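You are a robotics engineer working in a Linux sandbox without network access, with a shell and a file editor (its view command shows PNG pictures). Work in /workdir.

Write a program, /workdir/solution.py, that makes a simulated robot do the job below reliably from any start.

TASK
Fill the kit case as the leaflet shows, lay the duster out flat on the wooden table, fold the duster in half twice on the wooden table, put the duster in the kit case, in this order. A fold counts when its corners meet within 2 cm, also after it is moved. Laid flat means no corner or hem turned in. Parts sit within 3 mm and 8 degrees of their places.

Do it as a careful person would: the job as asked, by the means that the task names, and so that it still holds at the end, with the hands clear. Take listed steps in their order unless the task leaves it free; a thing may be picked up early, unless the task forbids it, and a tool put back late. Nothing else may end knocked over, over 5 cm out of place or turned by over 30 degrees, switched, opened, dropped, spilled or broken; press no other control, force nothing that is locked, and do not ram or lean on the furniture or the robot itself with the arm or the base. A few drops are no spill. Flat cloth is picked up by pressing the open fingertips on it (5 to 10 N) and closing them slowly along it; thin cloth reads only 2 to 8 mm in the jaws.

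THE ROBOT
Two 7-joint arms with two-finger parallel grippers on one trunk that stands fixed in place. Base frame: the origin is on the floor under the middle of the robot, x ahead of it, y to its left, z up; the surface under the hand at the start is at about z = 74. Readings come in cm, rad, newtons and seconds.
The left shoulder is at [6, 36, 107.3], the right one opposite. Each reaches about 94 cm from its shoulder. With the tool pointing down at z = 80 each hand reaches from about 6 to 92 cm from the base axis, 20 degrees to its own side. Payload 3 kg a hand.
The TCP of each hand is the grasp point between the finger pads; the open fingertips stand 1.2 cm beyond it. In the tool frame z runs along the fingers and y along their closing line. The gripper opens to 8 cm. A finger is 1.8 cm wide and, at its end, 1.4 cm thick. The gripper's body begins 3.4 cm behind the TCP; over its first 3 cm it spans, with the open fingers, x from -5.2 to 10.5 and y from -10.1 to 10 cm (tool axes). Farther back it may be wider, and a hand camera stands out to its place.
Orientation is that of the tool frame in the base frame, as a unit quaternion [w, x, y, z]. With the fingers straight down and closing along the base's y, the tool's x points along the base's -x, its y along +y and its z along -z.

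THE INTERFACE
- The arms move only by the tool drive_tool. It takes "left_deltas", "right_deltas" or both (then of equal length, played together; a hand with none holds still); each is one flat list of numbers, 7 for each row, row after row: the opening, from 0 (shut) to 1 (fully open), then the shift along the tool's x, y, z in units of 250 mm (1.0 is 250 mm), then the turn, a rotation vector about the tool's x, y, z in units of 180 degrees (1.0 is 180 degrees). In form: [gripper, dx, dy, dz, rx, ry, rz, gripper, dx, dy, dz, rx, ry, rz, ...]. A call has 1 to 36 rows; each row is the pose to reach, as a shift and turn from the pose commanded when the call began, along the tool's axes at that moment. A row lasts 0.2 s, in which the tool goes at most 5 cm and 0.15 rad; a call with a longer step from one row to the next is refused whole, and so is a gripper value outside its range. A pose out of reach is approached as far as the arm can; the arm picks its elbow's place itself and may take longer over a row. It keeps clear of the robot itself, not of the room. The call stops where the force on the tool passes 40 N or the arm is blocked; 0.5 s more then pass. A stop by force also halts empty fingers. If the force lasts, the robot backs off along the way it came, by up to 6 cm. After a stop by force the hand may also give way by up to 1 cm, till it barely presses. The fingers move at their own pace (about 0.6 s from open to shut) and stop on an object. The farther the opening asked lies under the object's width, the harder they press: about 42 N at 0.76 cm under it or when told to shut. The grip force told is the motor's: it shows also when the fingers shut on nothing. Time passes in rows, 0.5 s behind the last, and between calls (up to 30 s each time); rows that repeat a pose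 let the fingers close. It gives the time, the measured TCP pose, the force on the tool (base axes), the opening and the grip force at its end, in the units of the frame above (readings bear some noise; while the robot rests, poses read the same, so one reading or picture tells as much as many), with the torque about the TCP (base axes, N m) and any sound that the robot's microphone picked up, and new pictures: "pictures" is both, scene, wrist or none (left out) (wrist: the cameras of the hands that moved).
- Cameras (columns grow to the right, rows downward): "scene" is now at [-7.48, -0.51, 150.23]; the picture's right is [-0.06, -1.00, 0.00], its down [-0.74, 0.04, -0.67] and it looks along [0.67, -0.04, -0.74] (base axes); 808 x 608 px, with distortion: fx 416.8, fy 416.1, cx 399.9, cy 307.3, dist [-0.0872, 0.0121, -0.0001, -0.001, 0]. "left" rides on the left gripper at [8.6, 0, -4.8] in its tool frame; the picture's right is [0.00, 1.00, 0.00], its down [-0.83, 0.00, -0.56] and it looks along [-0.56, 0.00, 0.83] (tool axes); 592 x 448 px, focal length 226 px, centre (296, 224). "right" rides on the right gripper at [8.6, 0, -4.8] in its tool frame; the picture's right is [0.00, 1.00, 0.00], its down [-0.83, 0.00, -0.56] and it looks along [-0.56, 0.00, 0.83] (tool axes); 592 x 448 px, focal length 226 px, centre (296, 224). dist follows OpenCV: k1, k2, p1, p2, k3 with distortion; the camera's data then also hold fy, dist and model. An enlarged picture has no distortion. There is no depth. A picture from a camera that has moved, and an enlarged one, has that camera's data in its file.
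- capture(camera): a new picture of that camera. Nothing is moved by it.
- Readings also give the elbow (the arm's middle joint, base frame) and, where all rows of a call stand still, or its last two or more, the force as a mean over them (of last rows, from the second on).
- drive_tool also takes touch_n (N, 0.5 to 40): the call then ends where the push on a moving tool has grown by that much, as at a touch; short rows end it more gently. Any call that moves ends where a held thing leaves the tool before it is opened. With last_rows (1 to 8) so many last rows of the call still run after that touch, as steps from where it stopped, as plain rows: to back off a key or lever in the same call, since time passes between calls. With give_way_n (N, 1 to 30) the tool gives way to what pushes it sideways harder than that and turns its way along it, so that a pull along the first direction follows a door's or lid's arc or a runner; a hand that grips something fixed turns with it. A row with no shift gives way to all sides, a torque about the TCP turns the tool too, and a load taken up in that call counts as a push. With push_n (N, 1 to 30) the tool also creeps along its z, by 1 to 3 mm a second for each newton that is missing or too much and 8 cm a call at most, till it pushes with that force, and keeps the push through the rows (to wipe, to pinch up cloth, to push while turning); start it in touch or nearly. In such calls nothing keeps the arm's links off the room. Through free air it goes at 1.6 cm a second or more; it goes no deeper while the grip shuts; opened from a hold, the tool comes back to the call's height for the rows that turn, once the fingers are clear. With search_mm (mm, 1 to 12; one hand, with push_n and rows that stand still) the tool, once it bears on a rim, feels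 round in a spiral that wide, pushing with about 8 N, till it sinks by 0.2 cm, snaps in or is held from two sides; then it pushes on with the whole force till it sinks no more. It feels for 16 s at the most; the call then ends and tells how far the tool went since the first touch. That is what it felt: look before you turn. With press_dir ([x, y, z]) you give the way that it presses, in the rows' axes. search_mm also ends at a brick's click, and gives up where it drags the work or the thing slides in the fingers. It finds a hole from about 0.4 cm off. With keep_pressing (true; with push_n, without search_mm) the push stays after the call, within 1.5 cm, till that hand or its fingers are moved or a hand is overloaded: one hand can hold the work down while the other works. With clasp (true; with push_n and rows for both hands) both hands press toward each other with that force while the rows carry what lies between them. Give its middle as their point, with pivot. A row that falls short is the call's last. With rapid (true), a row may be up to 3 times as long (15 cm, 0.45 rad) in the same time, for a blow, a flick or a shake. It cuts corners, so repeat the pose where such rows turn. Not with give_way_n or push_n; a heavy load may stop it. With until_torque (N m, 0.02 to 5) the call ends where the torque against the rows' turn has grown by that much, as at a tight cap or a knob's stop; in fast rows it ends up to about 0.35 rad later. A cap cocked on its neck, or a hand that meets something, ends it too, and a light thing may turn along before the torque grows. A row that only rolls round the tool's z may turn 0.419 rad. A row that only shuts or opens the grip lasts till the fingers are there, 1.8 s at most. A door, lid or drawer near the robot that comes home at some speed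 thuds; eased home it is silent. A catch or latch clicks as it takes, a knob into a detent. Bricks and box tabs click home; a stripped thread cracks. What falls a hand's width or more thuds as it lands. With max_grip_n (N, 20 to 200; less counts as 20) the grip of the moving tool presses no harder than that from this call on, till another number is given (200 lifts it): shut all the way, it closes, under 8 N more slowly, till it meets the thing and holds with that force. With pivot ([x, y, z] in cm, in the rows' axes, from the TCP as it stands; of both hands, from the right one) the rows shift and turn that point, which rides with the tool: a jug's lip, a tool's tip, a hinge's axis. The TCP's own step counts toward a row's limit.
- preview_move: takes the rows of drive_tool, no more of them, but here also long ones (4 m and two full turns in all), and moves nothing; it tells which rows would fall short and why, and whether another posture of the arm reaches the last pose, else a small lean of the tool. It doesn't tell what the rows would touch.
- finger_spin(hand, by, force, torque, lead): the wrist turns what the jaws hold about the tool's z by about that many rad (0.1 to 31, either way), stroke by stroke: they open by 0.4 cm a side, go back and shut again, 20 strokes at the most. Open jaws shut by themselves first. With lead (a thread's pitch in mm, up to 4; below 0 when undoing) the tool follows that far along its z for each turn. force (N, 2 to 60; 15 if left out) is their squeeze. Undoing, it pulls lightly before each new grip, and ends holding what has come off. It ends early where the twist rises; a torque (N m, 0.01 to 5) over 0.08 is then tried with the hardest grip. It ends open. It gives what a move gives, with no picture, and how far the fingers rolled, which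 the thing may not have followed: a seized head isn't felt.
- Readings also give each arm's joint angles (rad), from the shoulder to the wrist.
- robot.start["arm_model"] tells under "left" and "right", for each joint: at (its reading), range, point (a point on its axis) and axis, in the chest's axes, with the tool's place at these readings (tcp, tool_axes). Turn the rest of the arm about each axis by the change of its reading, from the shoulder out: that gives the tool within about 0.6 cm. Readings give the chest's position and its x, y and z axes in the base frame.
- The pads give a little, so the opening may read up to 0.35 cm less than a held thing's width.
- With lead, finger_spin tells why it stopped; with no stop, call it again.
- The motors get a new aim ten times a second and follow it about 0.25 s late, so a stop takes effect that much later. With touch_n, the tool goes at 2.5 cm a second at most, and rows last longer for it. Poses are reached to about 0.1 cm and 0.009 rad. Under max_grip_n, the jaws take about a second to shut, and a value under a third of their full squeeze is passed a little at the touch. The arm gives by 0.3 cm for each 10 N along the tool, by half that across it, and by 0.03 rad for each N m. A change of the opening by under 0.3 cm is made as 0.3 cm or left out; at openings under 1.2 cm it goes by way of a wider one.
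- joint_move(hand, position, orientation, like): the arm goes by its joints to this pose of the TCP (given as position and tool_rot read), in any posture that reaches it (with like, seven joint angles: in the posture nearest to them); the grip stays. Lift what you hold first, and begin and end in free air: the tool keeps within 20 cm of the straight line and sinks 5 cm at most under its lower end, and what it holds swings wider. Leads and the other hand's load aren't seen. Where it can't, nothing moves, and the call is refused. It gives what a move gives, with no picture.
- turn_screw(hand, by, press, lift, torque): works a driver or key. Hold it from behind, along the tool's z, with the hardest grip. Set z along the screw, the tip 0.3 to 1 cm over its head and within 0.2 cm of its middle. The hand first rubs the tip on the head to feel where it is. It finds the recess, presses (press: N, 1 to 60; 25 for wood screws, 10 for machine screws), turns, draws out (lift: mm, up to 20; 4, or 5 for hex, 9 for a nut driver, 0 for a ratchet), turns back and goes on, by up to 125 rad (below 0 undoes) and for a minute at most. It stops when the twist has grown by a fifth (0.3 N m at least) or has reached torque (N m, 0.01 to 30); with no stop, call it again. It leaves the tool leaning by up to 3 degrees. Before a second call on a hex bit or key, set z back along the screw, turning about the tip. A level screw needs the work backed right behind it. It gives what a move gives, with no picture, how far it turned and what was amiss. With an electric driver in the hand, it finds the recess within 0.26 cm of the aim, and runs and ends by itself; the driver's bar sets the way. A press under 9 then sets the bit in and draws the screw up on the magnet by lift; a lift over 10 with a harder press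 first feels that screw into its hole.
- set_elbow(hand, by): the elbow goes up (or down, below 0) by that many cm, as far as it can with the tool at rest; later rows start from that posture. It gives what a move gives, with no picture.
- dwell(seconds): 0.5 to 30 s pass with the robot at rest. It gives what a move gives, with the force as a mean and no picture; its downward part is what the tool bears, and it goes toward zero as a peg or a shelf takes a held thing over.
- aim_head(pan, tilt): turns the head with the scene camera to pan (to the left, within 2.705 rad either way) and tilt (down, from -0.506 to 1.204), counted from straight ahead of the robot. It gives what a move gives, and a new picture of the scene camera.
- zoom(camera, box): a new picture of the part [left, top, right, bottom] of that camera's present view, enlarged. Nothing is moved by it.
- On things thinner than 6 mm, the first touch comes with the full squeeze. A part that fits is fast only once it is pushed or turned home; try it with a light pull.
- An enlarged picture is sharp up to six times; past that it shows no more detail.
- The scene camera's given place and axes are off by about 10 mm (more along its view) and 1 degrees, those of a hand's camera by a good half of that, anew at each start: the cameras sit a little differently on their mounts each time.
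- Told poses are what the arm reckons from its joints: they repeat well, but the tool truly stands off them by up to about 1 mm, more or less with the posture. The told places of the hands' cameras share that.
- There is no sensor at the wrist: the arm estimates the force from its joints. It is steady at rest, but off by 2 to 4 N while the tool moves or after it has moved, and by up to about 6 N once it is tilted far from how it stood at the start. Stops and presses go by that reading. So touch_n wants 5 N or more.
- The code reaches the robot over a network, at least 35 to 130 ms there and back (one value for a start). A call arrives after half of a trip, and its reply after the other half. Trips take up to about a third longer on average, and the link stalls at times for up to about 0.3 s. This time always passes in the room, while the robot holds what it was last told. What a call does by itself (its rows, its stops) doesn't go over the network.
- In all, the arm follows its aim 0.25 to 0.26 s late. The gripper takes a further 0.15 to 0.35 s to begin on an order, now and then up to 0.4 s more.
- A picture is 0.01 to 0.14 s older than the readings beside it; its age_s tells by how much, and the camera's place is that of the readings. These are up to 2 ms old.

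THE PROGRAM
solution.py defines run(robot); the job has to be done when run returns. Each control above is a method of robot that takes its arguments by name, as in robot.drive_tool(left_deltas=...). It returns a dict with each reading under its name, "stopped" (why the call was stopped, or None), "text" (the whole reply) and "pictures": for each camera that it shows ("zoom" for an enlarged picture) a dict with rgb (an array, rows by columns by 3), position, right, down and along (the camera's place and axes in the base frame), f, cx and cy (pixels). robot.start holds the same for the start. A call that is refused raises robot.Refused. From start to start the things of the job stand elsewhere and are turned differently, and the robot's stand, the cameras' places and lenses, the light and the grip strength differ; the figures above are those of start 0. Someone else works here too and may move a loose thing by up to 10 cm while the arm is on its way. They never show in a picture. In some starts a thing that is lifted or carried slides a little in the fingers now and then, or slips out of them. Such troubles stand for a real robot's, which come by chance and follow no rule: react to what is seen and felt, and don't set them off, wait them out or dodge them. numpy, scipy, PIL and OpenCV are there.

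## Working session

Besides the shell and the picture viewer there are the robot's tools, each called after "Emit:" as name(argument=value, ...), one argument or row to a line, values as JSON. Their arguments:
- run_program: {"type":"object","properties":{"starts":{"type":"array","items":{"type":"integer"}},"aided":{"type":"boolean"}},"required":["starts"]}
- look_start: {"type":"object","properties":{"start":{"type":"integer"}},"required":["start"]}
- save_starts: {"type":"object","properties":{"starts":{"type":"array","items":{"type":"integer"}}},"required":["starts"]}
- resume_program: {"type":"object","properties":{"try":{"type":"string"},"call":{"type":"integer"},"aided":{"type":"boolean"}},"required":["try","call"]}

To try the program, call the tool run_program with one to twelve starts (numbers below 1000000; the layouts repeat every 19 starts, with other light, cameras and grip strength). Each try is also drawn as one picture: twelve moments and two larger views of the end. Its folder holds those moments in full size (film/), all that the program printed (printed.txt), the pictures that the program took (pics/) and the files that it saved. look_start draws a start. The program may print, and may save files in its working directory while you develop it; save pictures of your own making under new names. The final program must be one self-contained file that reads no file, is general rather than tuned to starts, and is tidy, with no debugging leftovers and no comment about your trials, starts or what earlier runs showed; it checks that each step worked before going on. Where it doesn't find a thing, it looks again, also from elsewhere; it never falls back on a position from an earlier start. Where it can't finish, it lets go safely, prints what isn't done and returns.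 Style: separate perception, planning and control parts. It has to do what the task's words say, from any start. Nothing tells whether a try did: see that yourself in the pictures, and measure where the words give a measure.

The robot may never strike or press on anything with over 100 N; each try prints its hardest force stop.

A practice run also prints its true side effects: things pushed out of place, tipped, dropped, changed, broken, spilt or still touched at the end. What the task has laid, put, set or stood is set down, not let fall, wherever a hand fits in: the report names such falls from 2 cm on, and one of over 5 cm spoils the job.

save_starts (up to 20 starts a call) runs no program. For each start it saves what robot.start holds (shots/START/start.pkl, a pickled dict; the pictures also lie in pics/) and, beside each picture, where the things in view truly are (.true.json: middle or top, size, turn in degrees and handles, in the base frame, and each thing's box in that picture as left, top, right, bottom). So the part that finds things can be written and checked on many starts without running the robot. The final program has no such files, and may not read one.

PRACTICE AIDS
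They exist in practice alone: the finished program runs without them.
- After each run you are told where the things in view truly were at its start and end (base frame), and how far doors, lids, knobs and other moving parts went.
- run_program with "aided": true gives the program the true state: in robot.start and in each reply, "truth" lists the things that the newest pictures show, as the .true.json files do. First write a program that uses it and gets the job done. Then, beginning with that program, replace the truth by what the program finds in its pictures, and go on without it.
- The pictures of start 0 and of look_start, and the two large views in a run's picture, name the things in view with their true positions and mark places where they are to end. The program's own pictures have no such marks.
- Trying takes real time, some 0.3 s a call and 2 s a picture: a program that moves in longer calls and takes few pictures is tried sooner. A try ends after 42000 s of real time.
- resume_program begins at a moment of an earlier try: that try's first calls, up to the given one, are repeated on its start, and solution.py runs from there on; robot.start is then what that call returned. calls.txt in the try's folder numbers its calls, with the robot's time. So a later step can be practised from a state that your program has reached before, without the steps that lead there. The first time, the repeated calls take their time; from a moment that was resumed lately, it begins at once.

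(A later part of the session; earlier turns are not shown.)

```bash
cd /workdir && cat src/p_duster.py
```

```text
class DusterWork:
    """Lays the duster flat, folds it twice and puts it in the case."""
    HOLDING = 0.08                   # the least opening that shows cloth between the pads
    JAMMED = 1.0                     # the opening from which on a loop of cloth stands crosswise between them
    FOUR_LAYERS = (0.37, 0.75)       # the openings between which they hold all of the folded duster

    def __init__(self, place):
        self.place, self.arms, self.eyes, self.table = place, place.arms, place.eyes, place.table
        self.planner = DusterPlanner(place.table, place.case)
        self.arms.obstacles = self.planner.obstacles
        self.seen_at = self.table.left - 26
        self.trailing = 0.0          # 1 if the far hem trailed when the duster was last laid, -1 if the near
        self.slack = 0.0             # how much of its length that lay had to leave in wrinkles
        self.side = None             # the side that the hem lay on by which it was last laid
        self.overhangs = False       # whether so much of it hangs over the table's edge that it may slide off

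    # ---- looking

    def sheet_in(self, picture, z):
        table = self.table
        plan = Plan(picture, (table.front - 5, table.right), (table.back, table.left), z, 0.125)
        on_case = np.all(np.abs(self.place.case.local(plan.places)) < CASE_HALF + 1, axis=-1)
        return Sheet(plan, np.where(on_case, 0.3, 0.2))

    def take_view(self):
        """Takes a hand right above where the duster was seen, and the other aside; returns the first."""
        table = self.table
        hand = "left" if self.seen_at > self.planner.case_side else "right"
        view = pulled_into_reach(hand, Pose((table.front + 15, max(self.seen_at, table.right + 22), 116), 0, 20))
        aside = Pose((table.front + 4, np.clip(view.position[1] - 42, table.right + 20, -25), 110))
        step = {"left": view, "right": aside} if hand == "left" else {"left": self.place.park("left"), "right": view}
        if not self.place.go(step, opening=FULL_OPENING):
            return None
        for tangled in filter(self.arms.is_tangled, HANDS):
            self.arms.untangle(tangled, step[tangled])
        return hand

    def look(self, z=TABLE_Z + 0.2):
        """The duster's outline at height z, seen from right above it."""
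        elsewhere = [self.place.case.middle[1], self.planner.lane - 10, self.planner.lane + 30]
        for _ in range(8):
            hand = self.take_view()
            picture = hand and self.eyes.look(hand)
            sheet = picture and self.sheet_in(picture, z)
            if not (sheet and sheet.found):
                self.seen_at = elsewhere.pop() if elsewhere else self.seen_at
            elif abs(sheet.middle[1] - self.seen_at) > 12:
                self.seen_at = sheet.middle[1]
            else:
                outline = np.c_[sheet.outline, np.full(len(sheet.outline), z)]
                closer = self.sheet_in(self.eyes.enlarge(hand, picture, outline, 2.0), z)
                self.overhangs = np.sum(sheet.outline[:, 0] < self.table.front + 0.3) * OUTLINE_STEP > 12
                return closer if closer.found else sheet
        raise Unfinished("the duster can't be found")

    # ---- taking and letting go

    def holds(self, hand):
        return self.arms.opening[hand] == 0 and self.arms.width(hand) > self.HOLDING

    def press(self, rows, openings, push, **options):
        """Drives through short steps with the fingertips pressed down; True unless that is stopped."""
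        down = np.mean([-UP @ pose.axes for pose in rows[0].values()], axis=0)
        return self.arms.send(rows, openings, push_n=push, press_dir=down.tolist(), **options)

    def press_shut(self, pinches, more):
        """Presses the open fingertips on the cloth and closes them along it."""
        now = self.arms.poses(pinches)
        shares = (1, 1, 1, 1, 0.85, 0.7, 0.55, 0.4, 0.2, 0, 0)
        rows = [{hand: pose.shifted(pose.axes[:, 1] * 0.03 * (k % 2)) for hand, pose in now.items()}
                for k in range(len(shares))]
        openings = [{hand: pinch.opening * share for hand, pinch in pinches.items()} for share in shares]
        if not self.press(rows, openings, max(pinch.push for pinch in pinches.values()) + more, max_grip_n=30):
            self.arms.jaws(pinches, 0.0)

    def sweep_shut(self, hands):
        """Lowers the open fingertips till they touch, and closes them without pressing."""
        for hand in hands:
            self.arms.shift([hand], UP * -1.1, pace=0.12, touch_n=5)
        self.arms.jaws(hands, 0.0, 4, max_grip_n=200)

    def pinch(self, pinches, more=0.0, in_turn=False):
        """Pinches the cloth, with both hands at once or one after the other; False if they can't get there."""
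        start = {hand: pose.shifted(UP * 0.55) for hand, pose in poses_of(pinches).items()}
        if in_turn:
            start["right"] = start["right"].shifted(UP)
        if not self.place.approach(start, {hand: pinch.opening for hand, pinch in pinches.items()}):
            self.planner.refused += poses_of(pinches).items()
            return False
        pressed = {hand: pinch for hand, pinch in pinches.items() if pinch.push}
        if in_turn:
            self.press_shut({"left": pressed.pop("left")}, more)
            self.arms.shift(["right"], -UP)
        if pressed:
            self.press_shut(pressed, more)
        swept = [hand for hand, pinch in pinches.items() if not pinch.push]
        if swept:
            self.sweep_shut(swept)
        self.arms.shift(pinches, UP * 0.6, max_grip_n=200)
        return True

    def take(self, pinches, in_turn=False):
        """Pinches up the cloth, once more with a hand that comes up empty; True if all hands hold it."""
        if len(pinches) == 1 and not any(map(self.holds, HANDS)):
            self.place.make_room_for(*pinches)
        if self.pinch(pinches, 0.0, in_turn):
            empty = {hand: pinch for hand, pinch in pinches.items()
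                     if not self.holds(hand) or (in_turn and self.arms.width(hand) > self.JAMMED)}
            if not empty or (self.pinch(empty, 3.0) and all(self.holds(hand) for hand in pinches)):
                self.planner.refused = []
                return True
        self.set_down()
        return False

    def release(self, hands, opening=7.0):
        self.arms.jaws(hands, opening)
        self.arms.rise(hands, 82, pace=2.5)

    def carry(self, steps, pace):
        """Takes the duster through steps; if that fails, sets it down."""
        if self.arms.move(*steps, pace=pace) and all(self.holds(hand) for hand in steps[-1]):
            return True
        self.set_down()
        return False

    def set_down(self):
        """Lets the duster go on the table: where it is, if it has hardly left it, else on a free spot."""
        arms, holding = self.arms, [hand for hand in HANDS if self.holds(hand)]
        spot, poses = np.array([self.table.front + 18, self.planner.lane + 5]), arms.poses(holding)
        if holding and not self.overhangs and all(
                pose.position[2] < 83 and self.table.holds(pose.position, 2)
                and pose.position[1] > self.planner.case_side + 3 for pose in poses.values()):
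            arms.move(landed(poses), pace=2.0)
        elif len(holding) == 2:
            pair = Pair(poses)
            arms.move(*pair.swing(spot, 92, 92), pair.step(spot, PINCH_Z + 1.5), pace=2.5)
        elif holding:
            self.place.make_room_for(*holding)
            arms.rise(holding, 100)
            arms.move(*({hand: leaned_into_reach(hand, Pose(at(spot, z), WRIST_MIDDLE[hand])) for hand in holding}
                        for z in (105, PINCH_Z + 3)), pace=2.5)
        self.release(HANDS)
        self.seen_at = spot[1]

    # ---- laying flat

    def drag_out(self, sheet, tips):
        """Hangs the duster from the first tip in reach and draws it along the table.

        Returns where that tip ends, if the duster was drawn out in full.
        """
        for hand, tip in itertools.product(HANDS, tips):
            pinches = cheapest(self.planner.pinches(hand, sheet, tip))
            if pinches:
                break
        else:
            raise Unfinished("the duster lies out of reach")
        steps = self.planner.drag(hand)
        up = leaned_into_reach(hand, pinches[0].pose.raised_to(92 if hand == "left" else 112))
        if not (self.take({hand: pinches[0]}) and self.carry([{hand: up}], 3.5) and self.carry(steps[:1], 3.5)
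                and self.carry(steps[1:], 2.5)):
            return None
        head = self.arms.pose(hand).position[:2]
        self.release([hand], 4.0)
        self.seen_at, self.trailing, self.side = head[1] - 18, 0.0, None
        return head if hand == "left" else None

    def spread(self, plan):
        arms = self.arms
        if all(self.take(pinches) and self.carry(steps, 3.5) for pinches, steps in plan.takes()):
            arms.move(plan.stretched(), pace=0.4, touch_n=6)
            if self.carry(plan.lay(Pair(arms.poses()).span - 0.9), 2.0):
                self.release(HANDS)
                self.seen_at, self.trailing, self.slack = plan.lane, -plan.way, plan.slack

    def likely_hems(self, sheet, most):
        """The pairs of tips to lay the duster by, the best first.

        It is turned the same way from one lay to the next, so that each corner gets to trail.
        """
        costs = {0: 0.0, 1: 0.0, -1: 0.0, 2: 3.0 if sheet.area > 750 else 1.5}
        if self.side in (-1, 0, 1) and not self.planner.peeling:
            costs.update({-self.side: 1.2, 0: 2.0})
        return cheapest((cost + costs[side_of(a, b)], (a, b)) for cost, a, b in hems(sheet, self.trailing) if cost < most)

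    def lay_by_hem(self, sheet, most):
        """Lays the duster by its likeliest hem, after sliding that within good reach; False if there is none."""
        for tips in self.likely_hems(sheet, most)[:3]:
            strokes = self.planner.fetches(sheet, tips)
            if strokes is None:
                continue
            for hand, press, shift in filter(None, strokes):
                self.stroke({hand: press}, {hand: shift})
            if any(strokes):
                sheet = self.look()
                tips = [sheet.tip_near(tip.place + (stroke[2][:2] if stroke else 0)) for tip, stroke in zip(tips, strokes)]
            plan = dist(*(tip.place for tip in tips)) > 15 and (
                self.planner.spread(sheet, *tips, True, 0.0) or self.planner.spread(sheet, *tips, True))
            if plan:
                self.spread(plan)
                self.side = side_of(*tips)
            return True
        return False

    def stroke(self, presses, shifts):
        """Presses fingertips on the cloth, and slides them with it."""
        if len(presses) == 1:
            self.place.make_room_for(*presses)
        openings = {hand: press.opening for hand, press in presses.items()}
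        if self.place.approach({hand: pose.shifted(UP * 0.9) for hand, pose in poses_of(presses).items()}, openings, 81):
            now, longest = self.arms.poses(presses), max(map(np.linalg.norm, shifts.values()))
            shares = np.r_[np.zeros(5), np.linspace(0, 1, min(3 + int(longest / 0.7), 30)), 1]
            self.press([{hand: pose.shifted(shifts[hand] * share) for hand, pose in now.items()} for share in shares],
                       [openings] * len(shares), max(press.push for press in presses.values()))
            self.arms.rise(presses, 81, pace=2.0)

    def smooth(self, sheet):
        """Draws the corners of a nearly flat duster out, two at a time."""
        for presses, shifts in self.planner.smoothing(sheet):
            self.stroke(presses, shifts)
        self.trailing = 0.0

    def open_kite(self, sheet, head):
        """Lays the duster by the tip that it was drawn out by, and a point of its flank; False if it can't."""
        tip = sheet.tip_near(head)
        plan = self.planner.spread(sheet, tip, kite_flank(sheet, tip), False)
        if plan:
            self.spread(plan)
        return bool(plan)

    def is_slack(self, sheet, before):
        """Whether smoothing is worth while, after it gave these areas."""
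        least = min(before[-1] + 15, 1060) if before else 930 - 30 * self.slack
        return len(before) < 2 and sheet.area > least and sheet.bluntness() < 2.2

    def lay_flat(self):
        """Draws the duster out, lays it by its hems and smooths it; returns the plan for its first fold."""
        head, best, idle, near, smoothed = None, 0.0, 0, 0, []
        for _ in range(80):
            sheet = self.look()
            near += sheet.area > 1030
            if sheet.area > 1060 and sheet.shortfall() < min(0.65 + 0.03 * near, 1.0):
                plan = self.planner.first_fold(sheet.quadrilateral(), self.trailing)
                if plan:
                    return plan
            if self.is_slack(sheet, smoothed):
                self.smooth(sheet)
                smoothed.append(sheet.area)
                continue
            best, idle = (sheet.area, 0) if sheet.area > best + 40 else (best, idle + 1)
            smoothed, self.slack = [], 0.0
            self.planner.peeling = sheet.area < 600 and self.side is not None and not self.planner.peeling
            if head is not None:
                laid = self.lay_by_hem(sheet, -1.2) or self.open_kite(sheet, head)
            else:
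                laid = sheet.area > 300 and idle < (7 if sheet.area > 800 else 3) and self.lay_by_hem(sheet, 1.2)
            tips = likely_corners(sheet)[:4] + [sheet.tip_at(sheet.outline[:, 0].argmin())]
            if head is not None:
                tips.sort(key=lambda tip: -dist(tip.place, head))
            head = None
            if not laid:
                head, best, idle = self.drag_out(sheet, tips), 0.0, 0
        raise Unfinished("the duster won't lie flat")

    # ---- folding

    def push_over(self, plan, length=4.5):
        """Opens the jaws on the move, so that the crease falls forward."""
        shares, now = np.linspace(0, 1, 7)[1:], self.arms.poses()
        self.arms.send([{hand: pose.shifted(share * np.array([length, 0, 0.1])) for hand, pose in now.items()}
                        for share in shares], [dict.fromkeys(HANDS, share * plan.parting) for share in shares])
        self.arms.shift(HANDS, np.array([1.0, 0, 5]), pace=1.5)

    def fold(self, plan, in_turn=False):
        """Lays the duster down doubled and pushes its crease over; returns its outline then."""
        self.trailing, self.side, self.planner.peeling = 0.0, 2, False
        if not (plan and self.take(plan.pinches, in_turn) and self.carry(plan.lift(), 2.2)
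                and self.carry(plan.lay(), 1.6)):
            return None
        self.push_over(plan)
        self.seen_at = plan.centre[1]
        return self.look()

    # ---- putting it away

    def slide_to_edge(self, square):
        """Draws the folded duster along the table till its corners overhang; returns its outline then, or None."""
        for _ in range(4):
            if not square.is_quarter():
                break
            if abs(self.planner.overhang(square) - Scoop.OVERHANG) < 0.6:
                return square
            slide = self.planner.slide(square)
            if slide:
                self.stroke({"left": slide[0]}, {"left": slide[1]})
            square = self.look()
        return None

    def scoop(self, plan):
        """Closes the jaws on the overhanging corners; False if the hand can't get there."""
        arms, (above, *way) = self.arms, plan.way_in()
        if not (self.place.go(above, opening=FULL_OPENING) and arms.can_reach(way)):
            return False
        if arms.move(way[0], pace=0.5, touch_n=10) and arms.move(*way[1:], pace=0.7):
            arms.play(plan.closing())
            return True
        arms.move(way[0], above, pace=1.5)
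        return False

    def stow(self, square):
        """Takes the folded duster by its corners and lays it in the tray; returns its outline then.

        It goes back on the table if the jaws don't hold all four corners.
        """
        square = self.slide_to_edge(square)
        self.place.make_room_for("right")
        plan = square and next(filter(self.scoop, self.planner.scoops(square)), None)
        if plan and self.holds("right") and self.carry(plan.lift(), 2.0):
            over, *lay = self.planner.stow(plan)
            if not self.FOUR_LAYERS[0] < self.arms.width("right") < self.FOUR_LAYERS[1]:
                self.set_down()
            elif self.carry([over], 2.0) and self.carry(lay, 1.4):
                self.arms.play(self.planner.leave(plan))
                self.seen_at = self.place.case.middle[1]
                return self.look(TRAY_Z + 0.4)
        elif plan:
            self.release(["right"])
        return self.look()

    def run(self):
        """Goes through the steps, and begins anew from the flat duster where one of them goes wrong."""
        for _ in range(12):
            sheet = self.fold(self.lay_flat())
            line = sheet and sheet.middle_line()
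            if line:
                sheet = self.fold(self.planner.second_fold(*line), in_turn=True) or self.look()
                if sheet.is_quarter() and self.planner.is_stowed(self.stow(sheet)):
                    return
        raise Unfinished("the duster won't stay folded")
```

```bash
cd /workdir && cat src/h_plan_duster.py
```

```text
PINCH_Z = TABLE_Z + FINGERTIP + 0.2
HALF_FOLD = DUSTER_SIDE / 2


class Pinch:
    """Where open fingertips close on the cloth: pressed on it, or with no `push`, from either side of it."""

    def __init__(self, site, yaw, pitch, opening, push=7.0, floor=TABLE_Z):
        tips = Pose((0, 0, 0), yaw, pitch).place([0, 0, FINGERTIP])
        self.pose = resting(Pose(at(site, 0) - tips, yaw, pitch), opening, floor + 0.15)
        self.opening, self.push = opening, push

    def shifted(self, shift):
        other = copy.copy(self)
        other.pose = self.pose.shifted(shift)
        return other

    def fingertips(self):
        """The corners of the two fingertips' ends."""
        half = self.opening / 2
        return self.pose.place([[[x, side * y, FINGERTIP] for x in (-0.9, 0.9) for y in (half, half + 1.4)]
                                for side in (-1, 1)])


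def poses_of(pinches):
    return {hand: pinch.pose for hand, pinch in pinches.items()}


class Pair:
    """Two hands that hold the duster between them, and move as one."""

    def __init__(self, step):
        across = (step["left"].position - step["right"].position)[:2]
        self.middle = (step["left"].position + step["right"].position)[:2] / 2
        self.span = float(np.linalg.norm(across))
        self.turn = wrap(bearing(across) - 90)
        self.angles = {hand: unwound(hand, step[hand]).angles - [self.turn, 0, 0] for hand in HANDS}

    def splayed(self, angle):
        """The pair with upright hands, whose jaws close at this angle to the held edge, mirroring each other."""
        pair = copy.copy(self)
        pair.angles = {hand: np.array([yaw - wrap(yaw - SIDE[hand] * angle, 180), 0, 0])
                       for hand, (yaw, _, _) in self.angles.items()}
        return pair

    def step(self, middle, z, span=None, turn=0.0):
        half = heading(90 + turn) * (self.span if span is None else span) / 2
        return {hand: leaned_into_reach(hand, Pose(at(middle + SIDE[hand] * half, z),
                                                   *self.angles[hand] + [turn, 0, 0]))
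                for hand in HANDS}

    def can_turn(self, middle, turn=0.0):
        """Whether both wrists get to this turn without unwinding."""
        return all(abs(self.angles[hand][0] + turn - WRIST_MIDDLE[hand]
                       - bearing(pose.position - SHOULDER[hand])) < 150
                   for hand, pose in self.step(middle, 100, None, turn).items())

    def swing(self, middle, low, high, turn=0.0):
        """Steps that lift the duster straight up to `low`, then carry and turn it on the way up."""
        return [self.step(self.middle + (middle - self.middle) * share, low + (high - low) * share ** 0.7,
                          None, self.turn + (turn - self.turn) * share) for share in np.linspace(0, 1, 6)]


def landed(step):
    """The step with the hands so low that their fingers can just open."""
    return {hand: resting(pose, 7.0, TABLE_Z + 0.45) for hand, pose in step.items()}


class Spread:
    """A plan to hold the duster up taut by two tips, and to draw it down on the table.

    The hands start to lift it from the step `held`, and lay it through the (x, z) of `path`.
    That leaves `slack` cm of its length in wrinkles.
    """

    def __init__(self, pinches, held, pair, lane, path, slack):
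        self.pinches, self.held, self.pair = pinches, held, pair
        self.lane, self.path, self.slack = lane, path, slack
        self.way = np.sign(path[-1][0] - path[0][0])
        self.hang = np.array([min(path[0][0], path[-1][0]) + (16 if self.way > 0 else 12), lane])

    def lift(self):
        return Pair(self.held).swing(self.hang, 90, self.path[0][1])

    def takes(self):
        """(pinches, steps that follow them): a hand that has to make room for the other comes first."""
        early = {hand: pinch for hand, pinch in self.pinches.items() if self.held[hand] is not pinch.pose}
        late = {hand: pinch for hand, pinch in self.pinches.items() if hand not in early}
        return [({hand: pinch}, [{hand: pinch.pose.shifted(UP * 4)}, {hand: self.held[hand]}])
                for hand, pinch in early.items()] + [(late, self.lift())]

    def stretched(self):
        return Pair(self.held).step(self.hang, self.path[0][1], min(Pair(poses_of(self.pinches)).span + 16, 44))

    def lay(self, span):
        places = [*self.path[:-2], *np.linspace(*self.path[-2:], 4)]
        steps = [self.pair.step((x, self.lane + max(span - 31, 0) / 2), z, span) for x, z in places]
        return steps[:-1] + [landed(steps[-1])]


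class Fold:
    """A plan to lift the duster by its middle line, and to lay it down doubled round `centre`.

    The hanging halves are drawn in over the table's front edge, which brushes both backward.
    Where they bend on to the table, the layers shift against each other; so the hands lean
    forward, and bend them as much the other way.
    """

    def __init__(self, pinches, front, centre, lean, stretch, parting):
        self.pinches, self.front, self.centre, self.lean = pinches, front, centre, lean
        self.parting = parting       # how far the fingers open as they push the crease over
        self.pair = Pair(poses_of(pinches))
        self.pair.span += stretch
        self.gathered = max(pinch.opening for pinch in pinches.values()) / 2

    def leaning(self, x, z):
        """A step in which the hands lean as far as the table and their reach let them."""
        upright = self.pair.step(np.array([x, self.centre[1]]), z)
        for lean in range(self.lean, -1, -3):
            step = {hand: pose.turned([0, 1, 0], lean) for hand, pose in upright.items()}
            if all(clearance([], pose, 0.0) > 0.8 and arm_stretch(hand, pose) < 70 for hand, pose in step.items()):
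                break
        return step

    def lift(self):
        z = PINCH_Z + HALF_FOLD - self.gathered + 3.2
        return self.pair.swing(np.array([self.front + 5, self.centre[1]]), z, z) + [
            self.leaning(self.front + x, z) for x in (2, -0.5)]

    def lay(self):
        z = PINCH_Z + HALF_FOLD - self.gathered - 3.5
        end = self.centre + [HALF_FOLD / 2 - self.gathered + 0.7, 0]
        places = [(self.front - 0.5, z), (self.front + 4, z),
                  *np.linspace((self.front + 9, z), (end[0], PINCH_Z + 0.9), 6)[:-1]]
        return [self.leaning(*place) for place in places] + [landed(self.pair.step(end, PINCH_Z))]


class Scoop:
    """A plan to take the folded duster by its four corners, which hang over the table's front edge.

    The right hand's fingers point along the bearing `way`, and down. One of them comes up
    under the corners, and the other closes down on them.
    """
    OVERHANG, ROLL = 2.7, 38

    def __init__(self, front, y, way):
        self.attitude = Pose((0, 0, 0), way + 90, 0, -self.ROLL)
        self.corner = np.array([front - 0.35 - 0.9 * abs(heading(way)[1]), y, TABLE_Z])
        self.pitch = -45 - way       # the hand's pitch when the duster's diagonal hangs plumb

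    def step(self, under, up, opening=FULL_OPENING):
        """The step in which the lower fingertip is so far under the corners, and so far above the table."""
        fingertip = self.attitude.place([0, opening / 2, FINGERTIP])
        return {"right": self.attitude.moved_to(self.corner + [0, -under, up] - fingertip)}

    def way_in(self):
        return [self.step(*place) for place in ((-3, 6), (-3, -3), (1.7, -3), (2.0, -1.2), (2.9, 0.6))]

    def closing(self):
        """(step, opening) with which the jaws shut, while the lower finger keeps its place under the cloth."""
        return [(self.step(2.9, 0.6 + (FULL_OPENING - opening) * 0.15, max(opening, 0.6)), opening)
                for opening in (*np.linspace(FULL_OPENING, 0.6, 9)[1:], 0.0)]

    def lift(self):
        """Steps that peel the duster off the table along its diagonal."""
        start, inward = self.closing()[-1][0]["right"].position, at(heading(-45), 0)
        return [{"right": leaned_into_reach("right", Pose(start + inward * along + UP * up, 45, pitch, roll))}
                for along, up, pitch, roll in ((2, 5, self.pitch / 2, -30), (7, 13, self.pitch, -15),
                                               (14, 26, self.pitch, 0))]


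def hems(sheet, trailing):
    """(cost, tip, tip) of the stretches of the outline that may be hems, counter-clockwise.

    The duster's own corners stand far out and are pointed. Those that trailed when it was
    last laid (`trailing` is 1 for the far side, -1 for the near) lie most openly.
    """
    ends = [sheet.tip_at(tip.index + way * int(run / OUTLINE_STEP - 3))
            for tip in sheet.tips if tip.crisp for way, run in zip((-1, 1), tip.runs)]
    ends = [end for end in ends if dist(end.place, sheet.tip_near(end.place).place) > 4]
    found = []
    for a, b in itertools.permutations(sheet.tips + ends, 2):
        length, count = dist(a.place, b.place), (b.index - a.index) % len(sheet.outline)
        if 19 < length < DUSTER_SIDE + 2.5 and count < len(sheet.outline) / 2:
            doubt = sum(np.clip(tip.angle - 92, 0, 50) / 21 - dist(tip.place, sheet.middle) / 6 - 0.25 * tip.crisp
                        for tip in (a, b))
            trailed = max(trailing * (tip.place - sheet.middle)[0] for tip in (a, b))
            too_long = max(length - DUSTER_SIDE - (sheet.area > 850), 0)
            found.append((5.5 + doubt + 3.7 * too_long - trailed / 36, a, b))
    return found


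def side_of(a, b):
    """Where the hem from tip a to tip b lies: 0 on the far side, 1 left, -1 right, 2 next to the robot."""
    facing = wrap(bearing(b.place - a.place) - 90)
    return 2 if abs(facing) > 125 else int(np.sign(facing)) * int(abs(facing) > 45)


def likely_corners(sheet):
    """The tips: first those that stand out like the duster's own corners and lie near the robot."""
    return cheapest((max(tip.angle, 90) - 40 * tip.crisp - 4 * np.clip(min(tip.runs), 10, 20)
                     - 2 * dist(tip.place, sheet.middle) + tip.place[0], tip) for tip in sheet.tips)


def kite_flank(sheet, head):
    """The point on the side of the trailing end, after the duster was dragged by `head`."""
    spokes = sheet.outline - head.place
    reach = np.linalg.norm(spokes, axis=1)
    aside = np.abs(spokes @ perp(unit(spokes[reach.argmax()])))
    return sheet.tip_at(int(np.where(reach > min(DUSTER_SIDE, reach.max() - 3), aside, -1).argmax()))


class DusterPlanner:
    """Works out where the hands take the duster, and where they lay it down."""

    def __init__(self, table, case):
        self.table, self.case = table, case
        self.obstacles = fixtures(table) + case_solids(case) + [
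            Solid.box(case.place([ROW_X, 0], TABLE_Z), [3.0, 10.0, 10.0], about(UP, case.yaw))]
        self.case_side = case.place([CASE_HALF, CASE_HALF * [-1, 1]])[:, 1].max()
        self.lane = max(self.case_side + 20, 0.0)
        self.peeling = False         # whether only the top one of the duster's layers is to be taken
        self.refused = []            # (hand, pose) of pinches that the arms couldn't get to

    def allows(self, pinches):
        """Whether the hands fit at these pinches, with their fingertips on the table."""
        step = poses_of(pinches)
        if any(hand in step and dist(step[hand].position, pose.position) < 2
               and dist(step[hand].axes, pose.axes) < 0.15 for hand, pose in self.refused):
            return False
        return (all(self.table.holds(pinch.fingertips(), -0.3).all()
                    and is_free(self.obstacles, {hand: pinch.pose}, pinch.opening)
                    for hand, pinch in pinches.items())
                and (len(step) < 2 or min(arms_gap({hand: pose.raised_to(z) for hand, pose in step.items()})
                                          for z in (PINCH_Z, 90)) > 0.6))

    def easiest(self, hand, pinches, shift=np.zeros(3)):
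        """(cost, pinch) of the pinch that suits the arm best among those that fit, also when shifted; or None."""
        rated = sorted(((abs(pinch.pose.angles[1]) / 12 + strain(hand, pinch.pose), pinch) for pinch in pinches),
                       key=lambda choice: choice[0])
        return next(((cost, pinch) for cost, pinch in rated if self.allows({hand: pinch})
                     and (not shift.any() or self.allows({hand: pinch.shifted(shift)}))), None)

    def pinches(self, hand, sheet, tip, leeway=5.0):
        """(cost, pinch) of the ways to take a tip from either side of it, at most `leeway` too far inside."""
        depth, opening = np.clip(2.1 / np.tan(np.radians(tip.angle / 2)), 1.3, 3.5), 7.5 if tip.angle < 125 else 5.0
        if self.peeling:
            depth, opening = 6.2, 5.0
        choices = []
        for skew, flip in itertools.product((0, -15, 15), (0, 180)):
            aside = 0.55 * np.sign(skew) * np.sin(np.radians(tip.angle))
            for more in np.arange(0, leeway + 0.1, 1.25):
                site = tip.place + tip.inward * (depth + more) - perp(tip.inward) * aside
                choice = self.easiest(hand, (Pinch(site, bearing(tip.inward) + skew + flip, pitch, opening,
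                                                   floor=self.case.floor(site)) for pitch in (0, -12, 12, -24, 24)))
                if choice:
                    cost = abs(skew) / 8 + 2 * more + choice[0] + (wrist_turn(hand, choice[1].pose) / 150) ** 2
                    choices.append((cost, choice[1]))
                    break
        for _, pinch in choices:
            if max(sheet.depth(corners).max() for corners in pinch.fingertips()) < 0.25:
                pinch.push = 0.0
        return choices

    def drag(self, hand):
        """Steps that hang the duster from one hand and draw it out along the table, to the left."""
        x, y = max(self.table.front + 16, 46), np.clip(self.case_side + 10, -16, self.table.left - 52)
        places = ((x, y, 123), (x, y + 3, 118), (x, y + 24, 94), (x, y + 45, PINCH_Z + 1))
        if hand == "right":
            places = ((x - 4, self.lane - 5, 116), (x, self.lane, 100), (x, self.lane + 12, PINCH_Z + 2))
        return [{hand: leaned_into_reach(hand, Pose(place, WRIST_MIDDLE[hand]))} for place in places]

    def holding(self, pinches, may_swing):
        """The step from which both hands lift the duster, or None.

        Where the arms would be in each other's way, the far hand first swings its tip aside.
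        """
        step = poses_of(pinches)
        near, far = sorted(HANDS, key=lambda hand: step[hand].position[0])
        pair = Pair(step)
        for swing in np.sign(pair.turn) * np.array([0, -25, -45, -60] if may_swing and abs(pair.turn) > 40 else [0]):
            held = dict(step)
            if swing:
                spoke = heading(bearing(step[far].position - step[near].position) + swing) * min(pair.span + 1, 25)
                held[far] = leaned_into_reach(far, Pose(at(step[near].position[:2] + spoke, PINCH_Z + 6),
                                                        *step[far].angles + [swing, 0, 0]))
            if is_free(self.obstacles, {far: held[far]}) and all(
                    arms_gap(step, 2.5) > 0.6 for step in (held, *Pair(held).swing(pair.middle, 90, 100)[:3])):
                return held
        return None

    def spread(self, sheet, a, b, is_hem, leeway=5.0):
        """The best plan to spread the duster from two tips, or None.

        A hem is laid with the same face up, since turning it over twists its corners. Where that
        allows, it is drawn away from the robot, so that the table's edge wipes the trailing hem open.
        """
        away = is_hem and side_of(a, b) != 2
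        tips = (b, a) if away or b.place[1] > a.place[1] else (a, b)
        turn, across = wrap(bearing(tips[0].place - tips[1].place) - 90), perp(unit(b.place - a.place))
        options = cheapest((first + second + sum(abs(wrap(pinch.pose.yaw - turn)) for pinch in (left, right)) / 120,
                            {"left": left, "right": right}) for (first, left), (second, right) in itertools.product(
                                *(self.pinches(hand, sheet, tip, leeway) for hand, tip in zip(HANDS, tips))))
        options = (pinches for pinches in options if Pair(poses_of(pinches)).can_turn((self.table.front + 14, self.lane)))
        for pinches in itertools.islice(options, 8):
            held, inset = self.holding(pinches, away), abs((Pair(poses_of(pinches)).middle - a.place) @ across)
            plan = held and self.fit_spread(pinches, held, away, np.clip(inset, 1.2, 3.0), is_hem)
            if plan:
                return plan
        return None

    def paths(self, lane, away, inset, is_hem):
        """(path, slack) of the ways to lay the duster between the table's edge and the leaflet, the best first."""
        front, back = self.table.front, self.table.clear_to(lane - 19, lane + 19) - 0.7
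        margin = np.clip(back - front - DUSTER_SIDE - 0.5, 1.7, 3.5) if is_hem else 9.0
        length = DUSTER_SIDE - inset
        z = PINCH_Z + length
        if away:
            wipe = [(front - 3, z + 3), (front - 3, z - 7), (front + margin + 7.5, z - 7)]
            return [(wipe + [(front + margin + length - slack, PINCH_Z)], slack) for slack in (0, 2, 4, 6)]
        first = min(back, front + 42)
        return [([(first, z + 4), (first - 0.5, z), (first - 4, z - 1.5), (front + margin + inset, PINCH_Z)], 0)]

    def fit_spread(self, pinches, held, away, inset, is_hem):
        """The plan that takes the duster from these pinches clear of the room, or None."""
        for splay, lane in itertools.product((45, 25, 60, 0), self.lane + np.array([0, 5])):
            for path, slack in self.paths(lane, away, inset, is_hem):
                plan = Spread(pinches, held, Pair(poses_of(pinches)).splayed(splay if away else -splay), lane, path, slack)
                *steps, last = plan.lay(DUSTER_SIDE - 2.5)
                if (all(plan.pair.can_turn(np.array([x, lane])) for x, _ in path) and is_free(self.obstacles, last, 7.0)
                        and all(is_free(self.obstacles, step) for step in steps[:2] + plan.lift()[1::2])):
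                    return plan
        return None

    def fetch(self, tip, length):
        """(hand, press, shift) of a stroke that slides a tip so far toward the middle of the work space, or None."""
        shift = at(unit([self.table.front + 16, self.lane] - tip.place) * length, 0)
        hands = sorted(HANDS, key=lambda hand: dist(SHOULDER[hand][:2], tip.place))
        for inside, hand in itertools.product((3.3, 5.5, 8), hands):
            press = self.stroke(hand, tip.place + tip.inward * inside, shift)
            if press:
                return hand, press, shift
        return None

    def fetches(self, sheet, tips):
        """The shortest strokes after which the hem between two tips can be taken well; None if there are none.

        A tip that needn't move has no stroke.
        """
        strokes = [{0: None, **{length: self.fetch(tip, length) for length in (4.5, 8, 11)}} for tip in tips]
        for lengths in sorted(itertools.product(*strokes), key=sum)[:12]:
            chosen = [options[length] for options, length in zip(strokes, lengths)]
            if all(stroke or not length for stroke, length in zip(chosen, lengths)):
                moved = [tip.shifted(stroke[2][:2] * 0.8) if stroke else tip for tip, stroke in zip(tips, chosen)]
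                if self.spread(sheet, *moved, True, 0.0):
                    return chosen
        return None

    def stroke(self, hand, site, shift):
        """The press of shut fingertips on a site, from which they are free to slide by `shift`; or None."""
        for yaws in ((0, 180), (30, -30, 60, -60, 90, -90)):
            choice = self.easiest(hand, (Pinch(site, yaw, pitch, 0.0, 6.0) for yaw in yaws
                                         for pitch in (0, 8, -8, 16, -16)), shift)
            if choice:
                return choice[1]
        return None

    def smoothing(self, sheet):
        """(presses, shifts) that draw the corners of a nearly flat duster out square, two at a time."""
        corners = sheet.quadrilateral()
        middle = corners.mean(0)
        turn = np.mean([wrap(bearing(corner - middle) - 45, 90) for corner in corners])
        spokes = heading(turn - 45 + 90 * np.arange(4)).T
        tips = np.array([max(corner, sheet.outline[(sheet.outline @ spoke).argmax()], key=spoke.dot)
                         for corner, spoke in zip(corners, spokes)])
        square = spokes * (DUSTER_SIDE + 0.4) / np.sqrt(2)
        back = self.table.clear_to(middle[1] - 19, middle[1] + 19)
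        middle[0] = min(max(middle[0], self.table.front + 1 + square[:, 0].max()), back - 1.5 - square[:, 0].max())
        shifts, strokes = middle + square - tips, []
        for way, ends in sorted(((1, [1, 0]), (-1, [2, 3])), key=lambda hem: hem[0] * shifts[hem[1], 0].sum()):
            pulls = {hand: np.array([way * max(way * shifts[k, 0], 0), shifts[k, 1], 0]) for hand, k in zip(HANDS, ends)}
            presses = {hand: self.stroke(hand, tips[k] - spokes[k] * 2.7, pulls[hand]) for hand, k in zip(HANDS, ends)}
            if all(presses.values()) and self.allows(presses):
                strokes.append((presses, pulls))
        return strokes

    def fit_fold(self, pinches, centre, half_width, *manner):
        """The plan that lays the doubled duster round `centre`, if it and the hands have room there."""
        plan = Fold(pinches, self.table.front, centre, *manner)
        if (centre[1] - half_width > self.case_side + 1.5 and plan.pair.can_turn(centre)
                and all(is_free(self.obstacles, step, 3.0) for step in plan.lift()[-3:] + plan.lay())):
            return plan
        return None

    def first_fold(self, corners, trailing):
        """The plan for the flat duster with these corners, or None.

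        The middle line is measured from the hem that trailed, since that one lies without slack.
        """
        ends = {}
        for hand, far, near in (("right", *corners[[0, 3]]), ("left", *corners[[1, 2]])):
            slack = np.clip(DUSTER_SIDE - dist(far, near), 0, 1.2)
            ends[hand] = (far + near) / 2 + unit(near - far) * trailing * slack / 2
        across = unit(ends["left"] - ends["right"])
        choices = {hand: self.easiest(hand, (Pinch(end - SIDE[hand] * across * 1.3, bearing(-SIDE[hand] * across),
                                                   pitch, 5.5) for pitch in (0, 8, 14)))
                   for hand, end in ends.items()}
        pinches = {hand: choice[1] for hand, choice in choices.items() if choice}
        spots = cheapest((abs(x - max(14, 50 - self.table.front)) + abs(y - 4) / 2, (x, y))
                         for x in (12.5, 14, 16, 18, 20, 22) for y in (1, 4, 7, 10, 13))
        if len(pinches) < 2 or not self.allows(pinches):
            return None
        for margin, (x, y) in itertools.product((2.0, 0.8), spots):
            centre, half = np.array([self.table.front + x, self.lane + y]), np.array([HALF_FOLD / 2, 0])
            if all(self.second_fold(centre + off + half, centre + off - half)
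                   for off in margin * np.array([[1, -1], [1, 0.6], [-0.6, 0]])):
                plan = self.fit_fold(pinches, centre, HALF_FOLD, 72, 0.0, 3.0)
                if plan:
                    return plan
        return None

    def second_fold(self, crease, hem):
        """The plan for the strip, from the middles of its crease and of its hems, or None.

        The hands lean outward, so that their fingertips bite with an edge and gather both layers.
        """
        inward = unit(crease - hem)
        for lean in (18, 14, 10):
            pinches = {"left": Pinch(hem + inward * 1.6, bearing(inward), -20, FULL_OPENING, 9.0),
                       "right": Pinch(crease - inward * 1.55, bearing(-inward), -lean, 6.8, 9.0)}
            for x, y in itertools.product((15, 13.5), (2, 5, -1, 8)) if self.allows(pinches) else ():
                centre = np.array([self.table.front + x, self.lane + y])
                plan = self.fit_fold(pinches, centre, HALF_FOLD / 2 + 3, 45, 0.8, FULL_OPENING)
                if plan:
                    return plan
        return None

    def overhang(self, square):
        """How far the folded duster's four corners stand out over the table's front edge."""
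        return self.table.front - square.quadrilateral()[2, 0]

    def slide(self, square):
        """(press, shift) with which the left hand draws the folded duster's corners over the edge, or None."""
        corners = square.quadrilateral()
        near, shift = corners[2:].mean(0), np.array([self.overhang(square) - Scoop.OVERHANG, 0, 0])
        site = near + unit(corners[:2].mean(0) - near) * 6.2
        choice = self.easiest("left", (Pinch(site, 0, pitch, 6.5, 5.0) for pitch in (0, 8, 16)), shift)
        return choice and (choice[1], shift)

    def scoops(self, square):
        """The plans to take the folded duster by its overhanging corners, the best first."""
        return [Scoop(self.table.front, square.quadrilateral()[2, 1], way) for way in (-58, -64, -70)]

    def in_tray(self, along, up, pitch, roll, opening=0.0):
        """A step over the tray's diagonal, in which the hand keeps as much of its pitch as it has room for."""
        place = self.case.place(TRAY_MIDDLE + heading(-45) * along, TRAY_Z + up)
        poses = [leaned_into_reach("right", Pose(place, self.case.yaw + 45, less, roll))
                 for less in np.linspace(pitch, 0, 8)]
        return {"right": max(poses, key=lambda pose: min(clearance(self.obstacles, pose, opening), 0.6))}

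    def stow(self, scoop):
        """Steps that lay the hanging duster in the tray, from its far right corner to its near left."""
        return [self.in_tray(along, up, scoop.pitch, roll) for along, up, roll in (
            (9, 28, 0), (9, 22, 0), (3, 17, -8), (-3, 10.5, -15), (-6.8, 5, -15), (-7.2, 2.7, -15))]

    def is_stowed(self, sheet):
        """Whether this is the outline of the duster lying neatly folded on the tray's floor."""
        inside = np.abs(self.case.local(sheet.outline) - TRAY_MIDDLE) < TRAY_HALF + 0.5
        return bool(inside.all()) and sheet.is_quarter()

    def leave(self, scoop):
        """(step, opening) with which the upper finger lays the held corners over, and the hand leaves the tray."""
        places = [*np.linspace((-7.2, 2.7, -15, 0), (-10, 4.4, -10, 4), 7)[1:],
                  *np.linspace((-10, 4.4, -10, 4), (-12, 9, 0, 4), 6)[1:]]
        return [(self.in_tray(along, up, scoop.pitch / 2, roll, opening), opening) for along, up, roll, opening in places]
```

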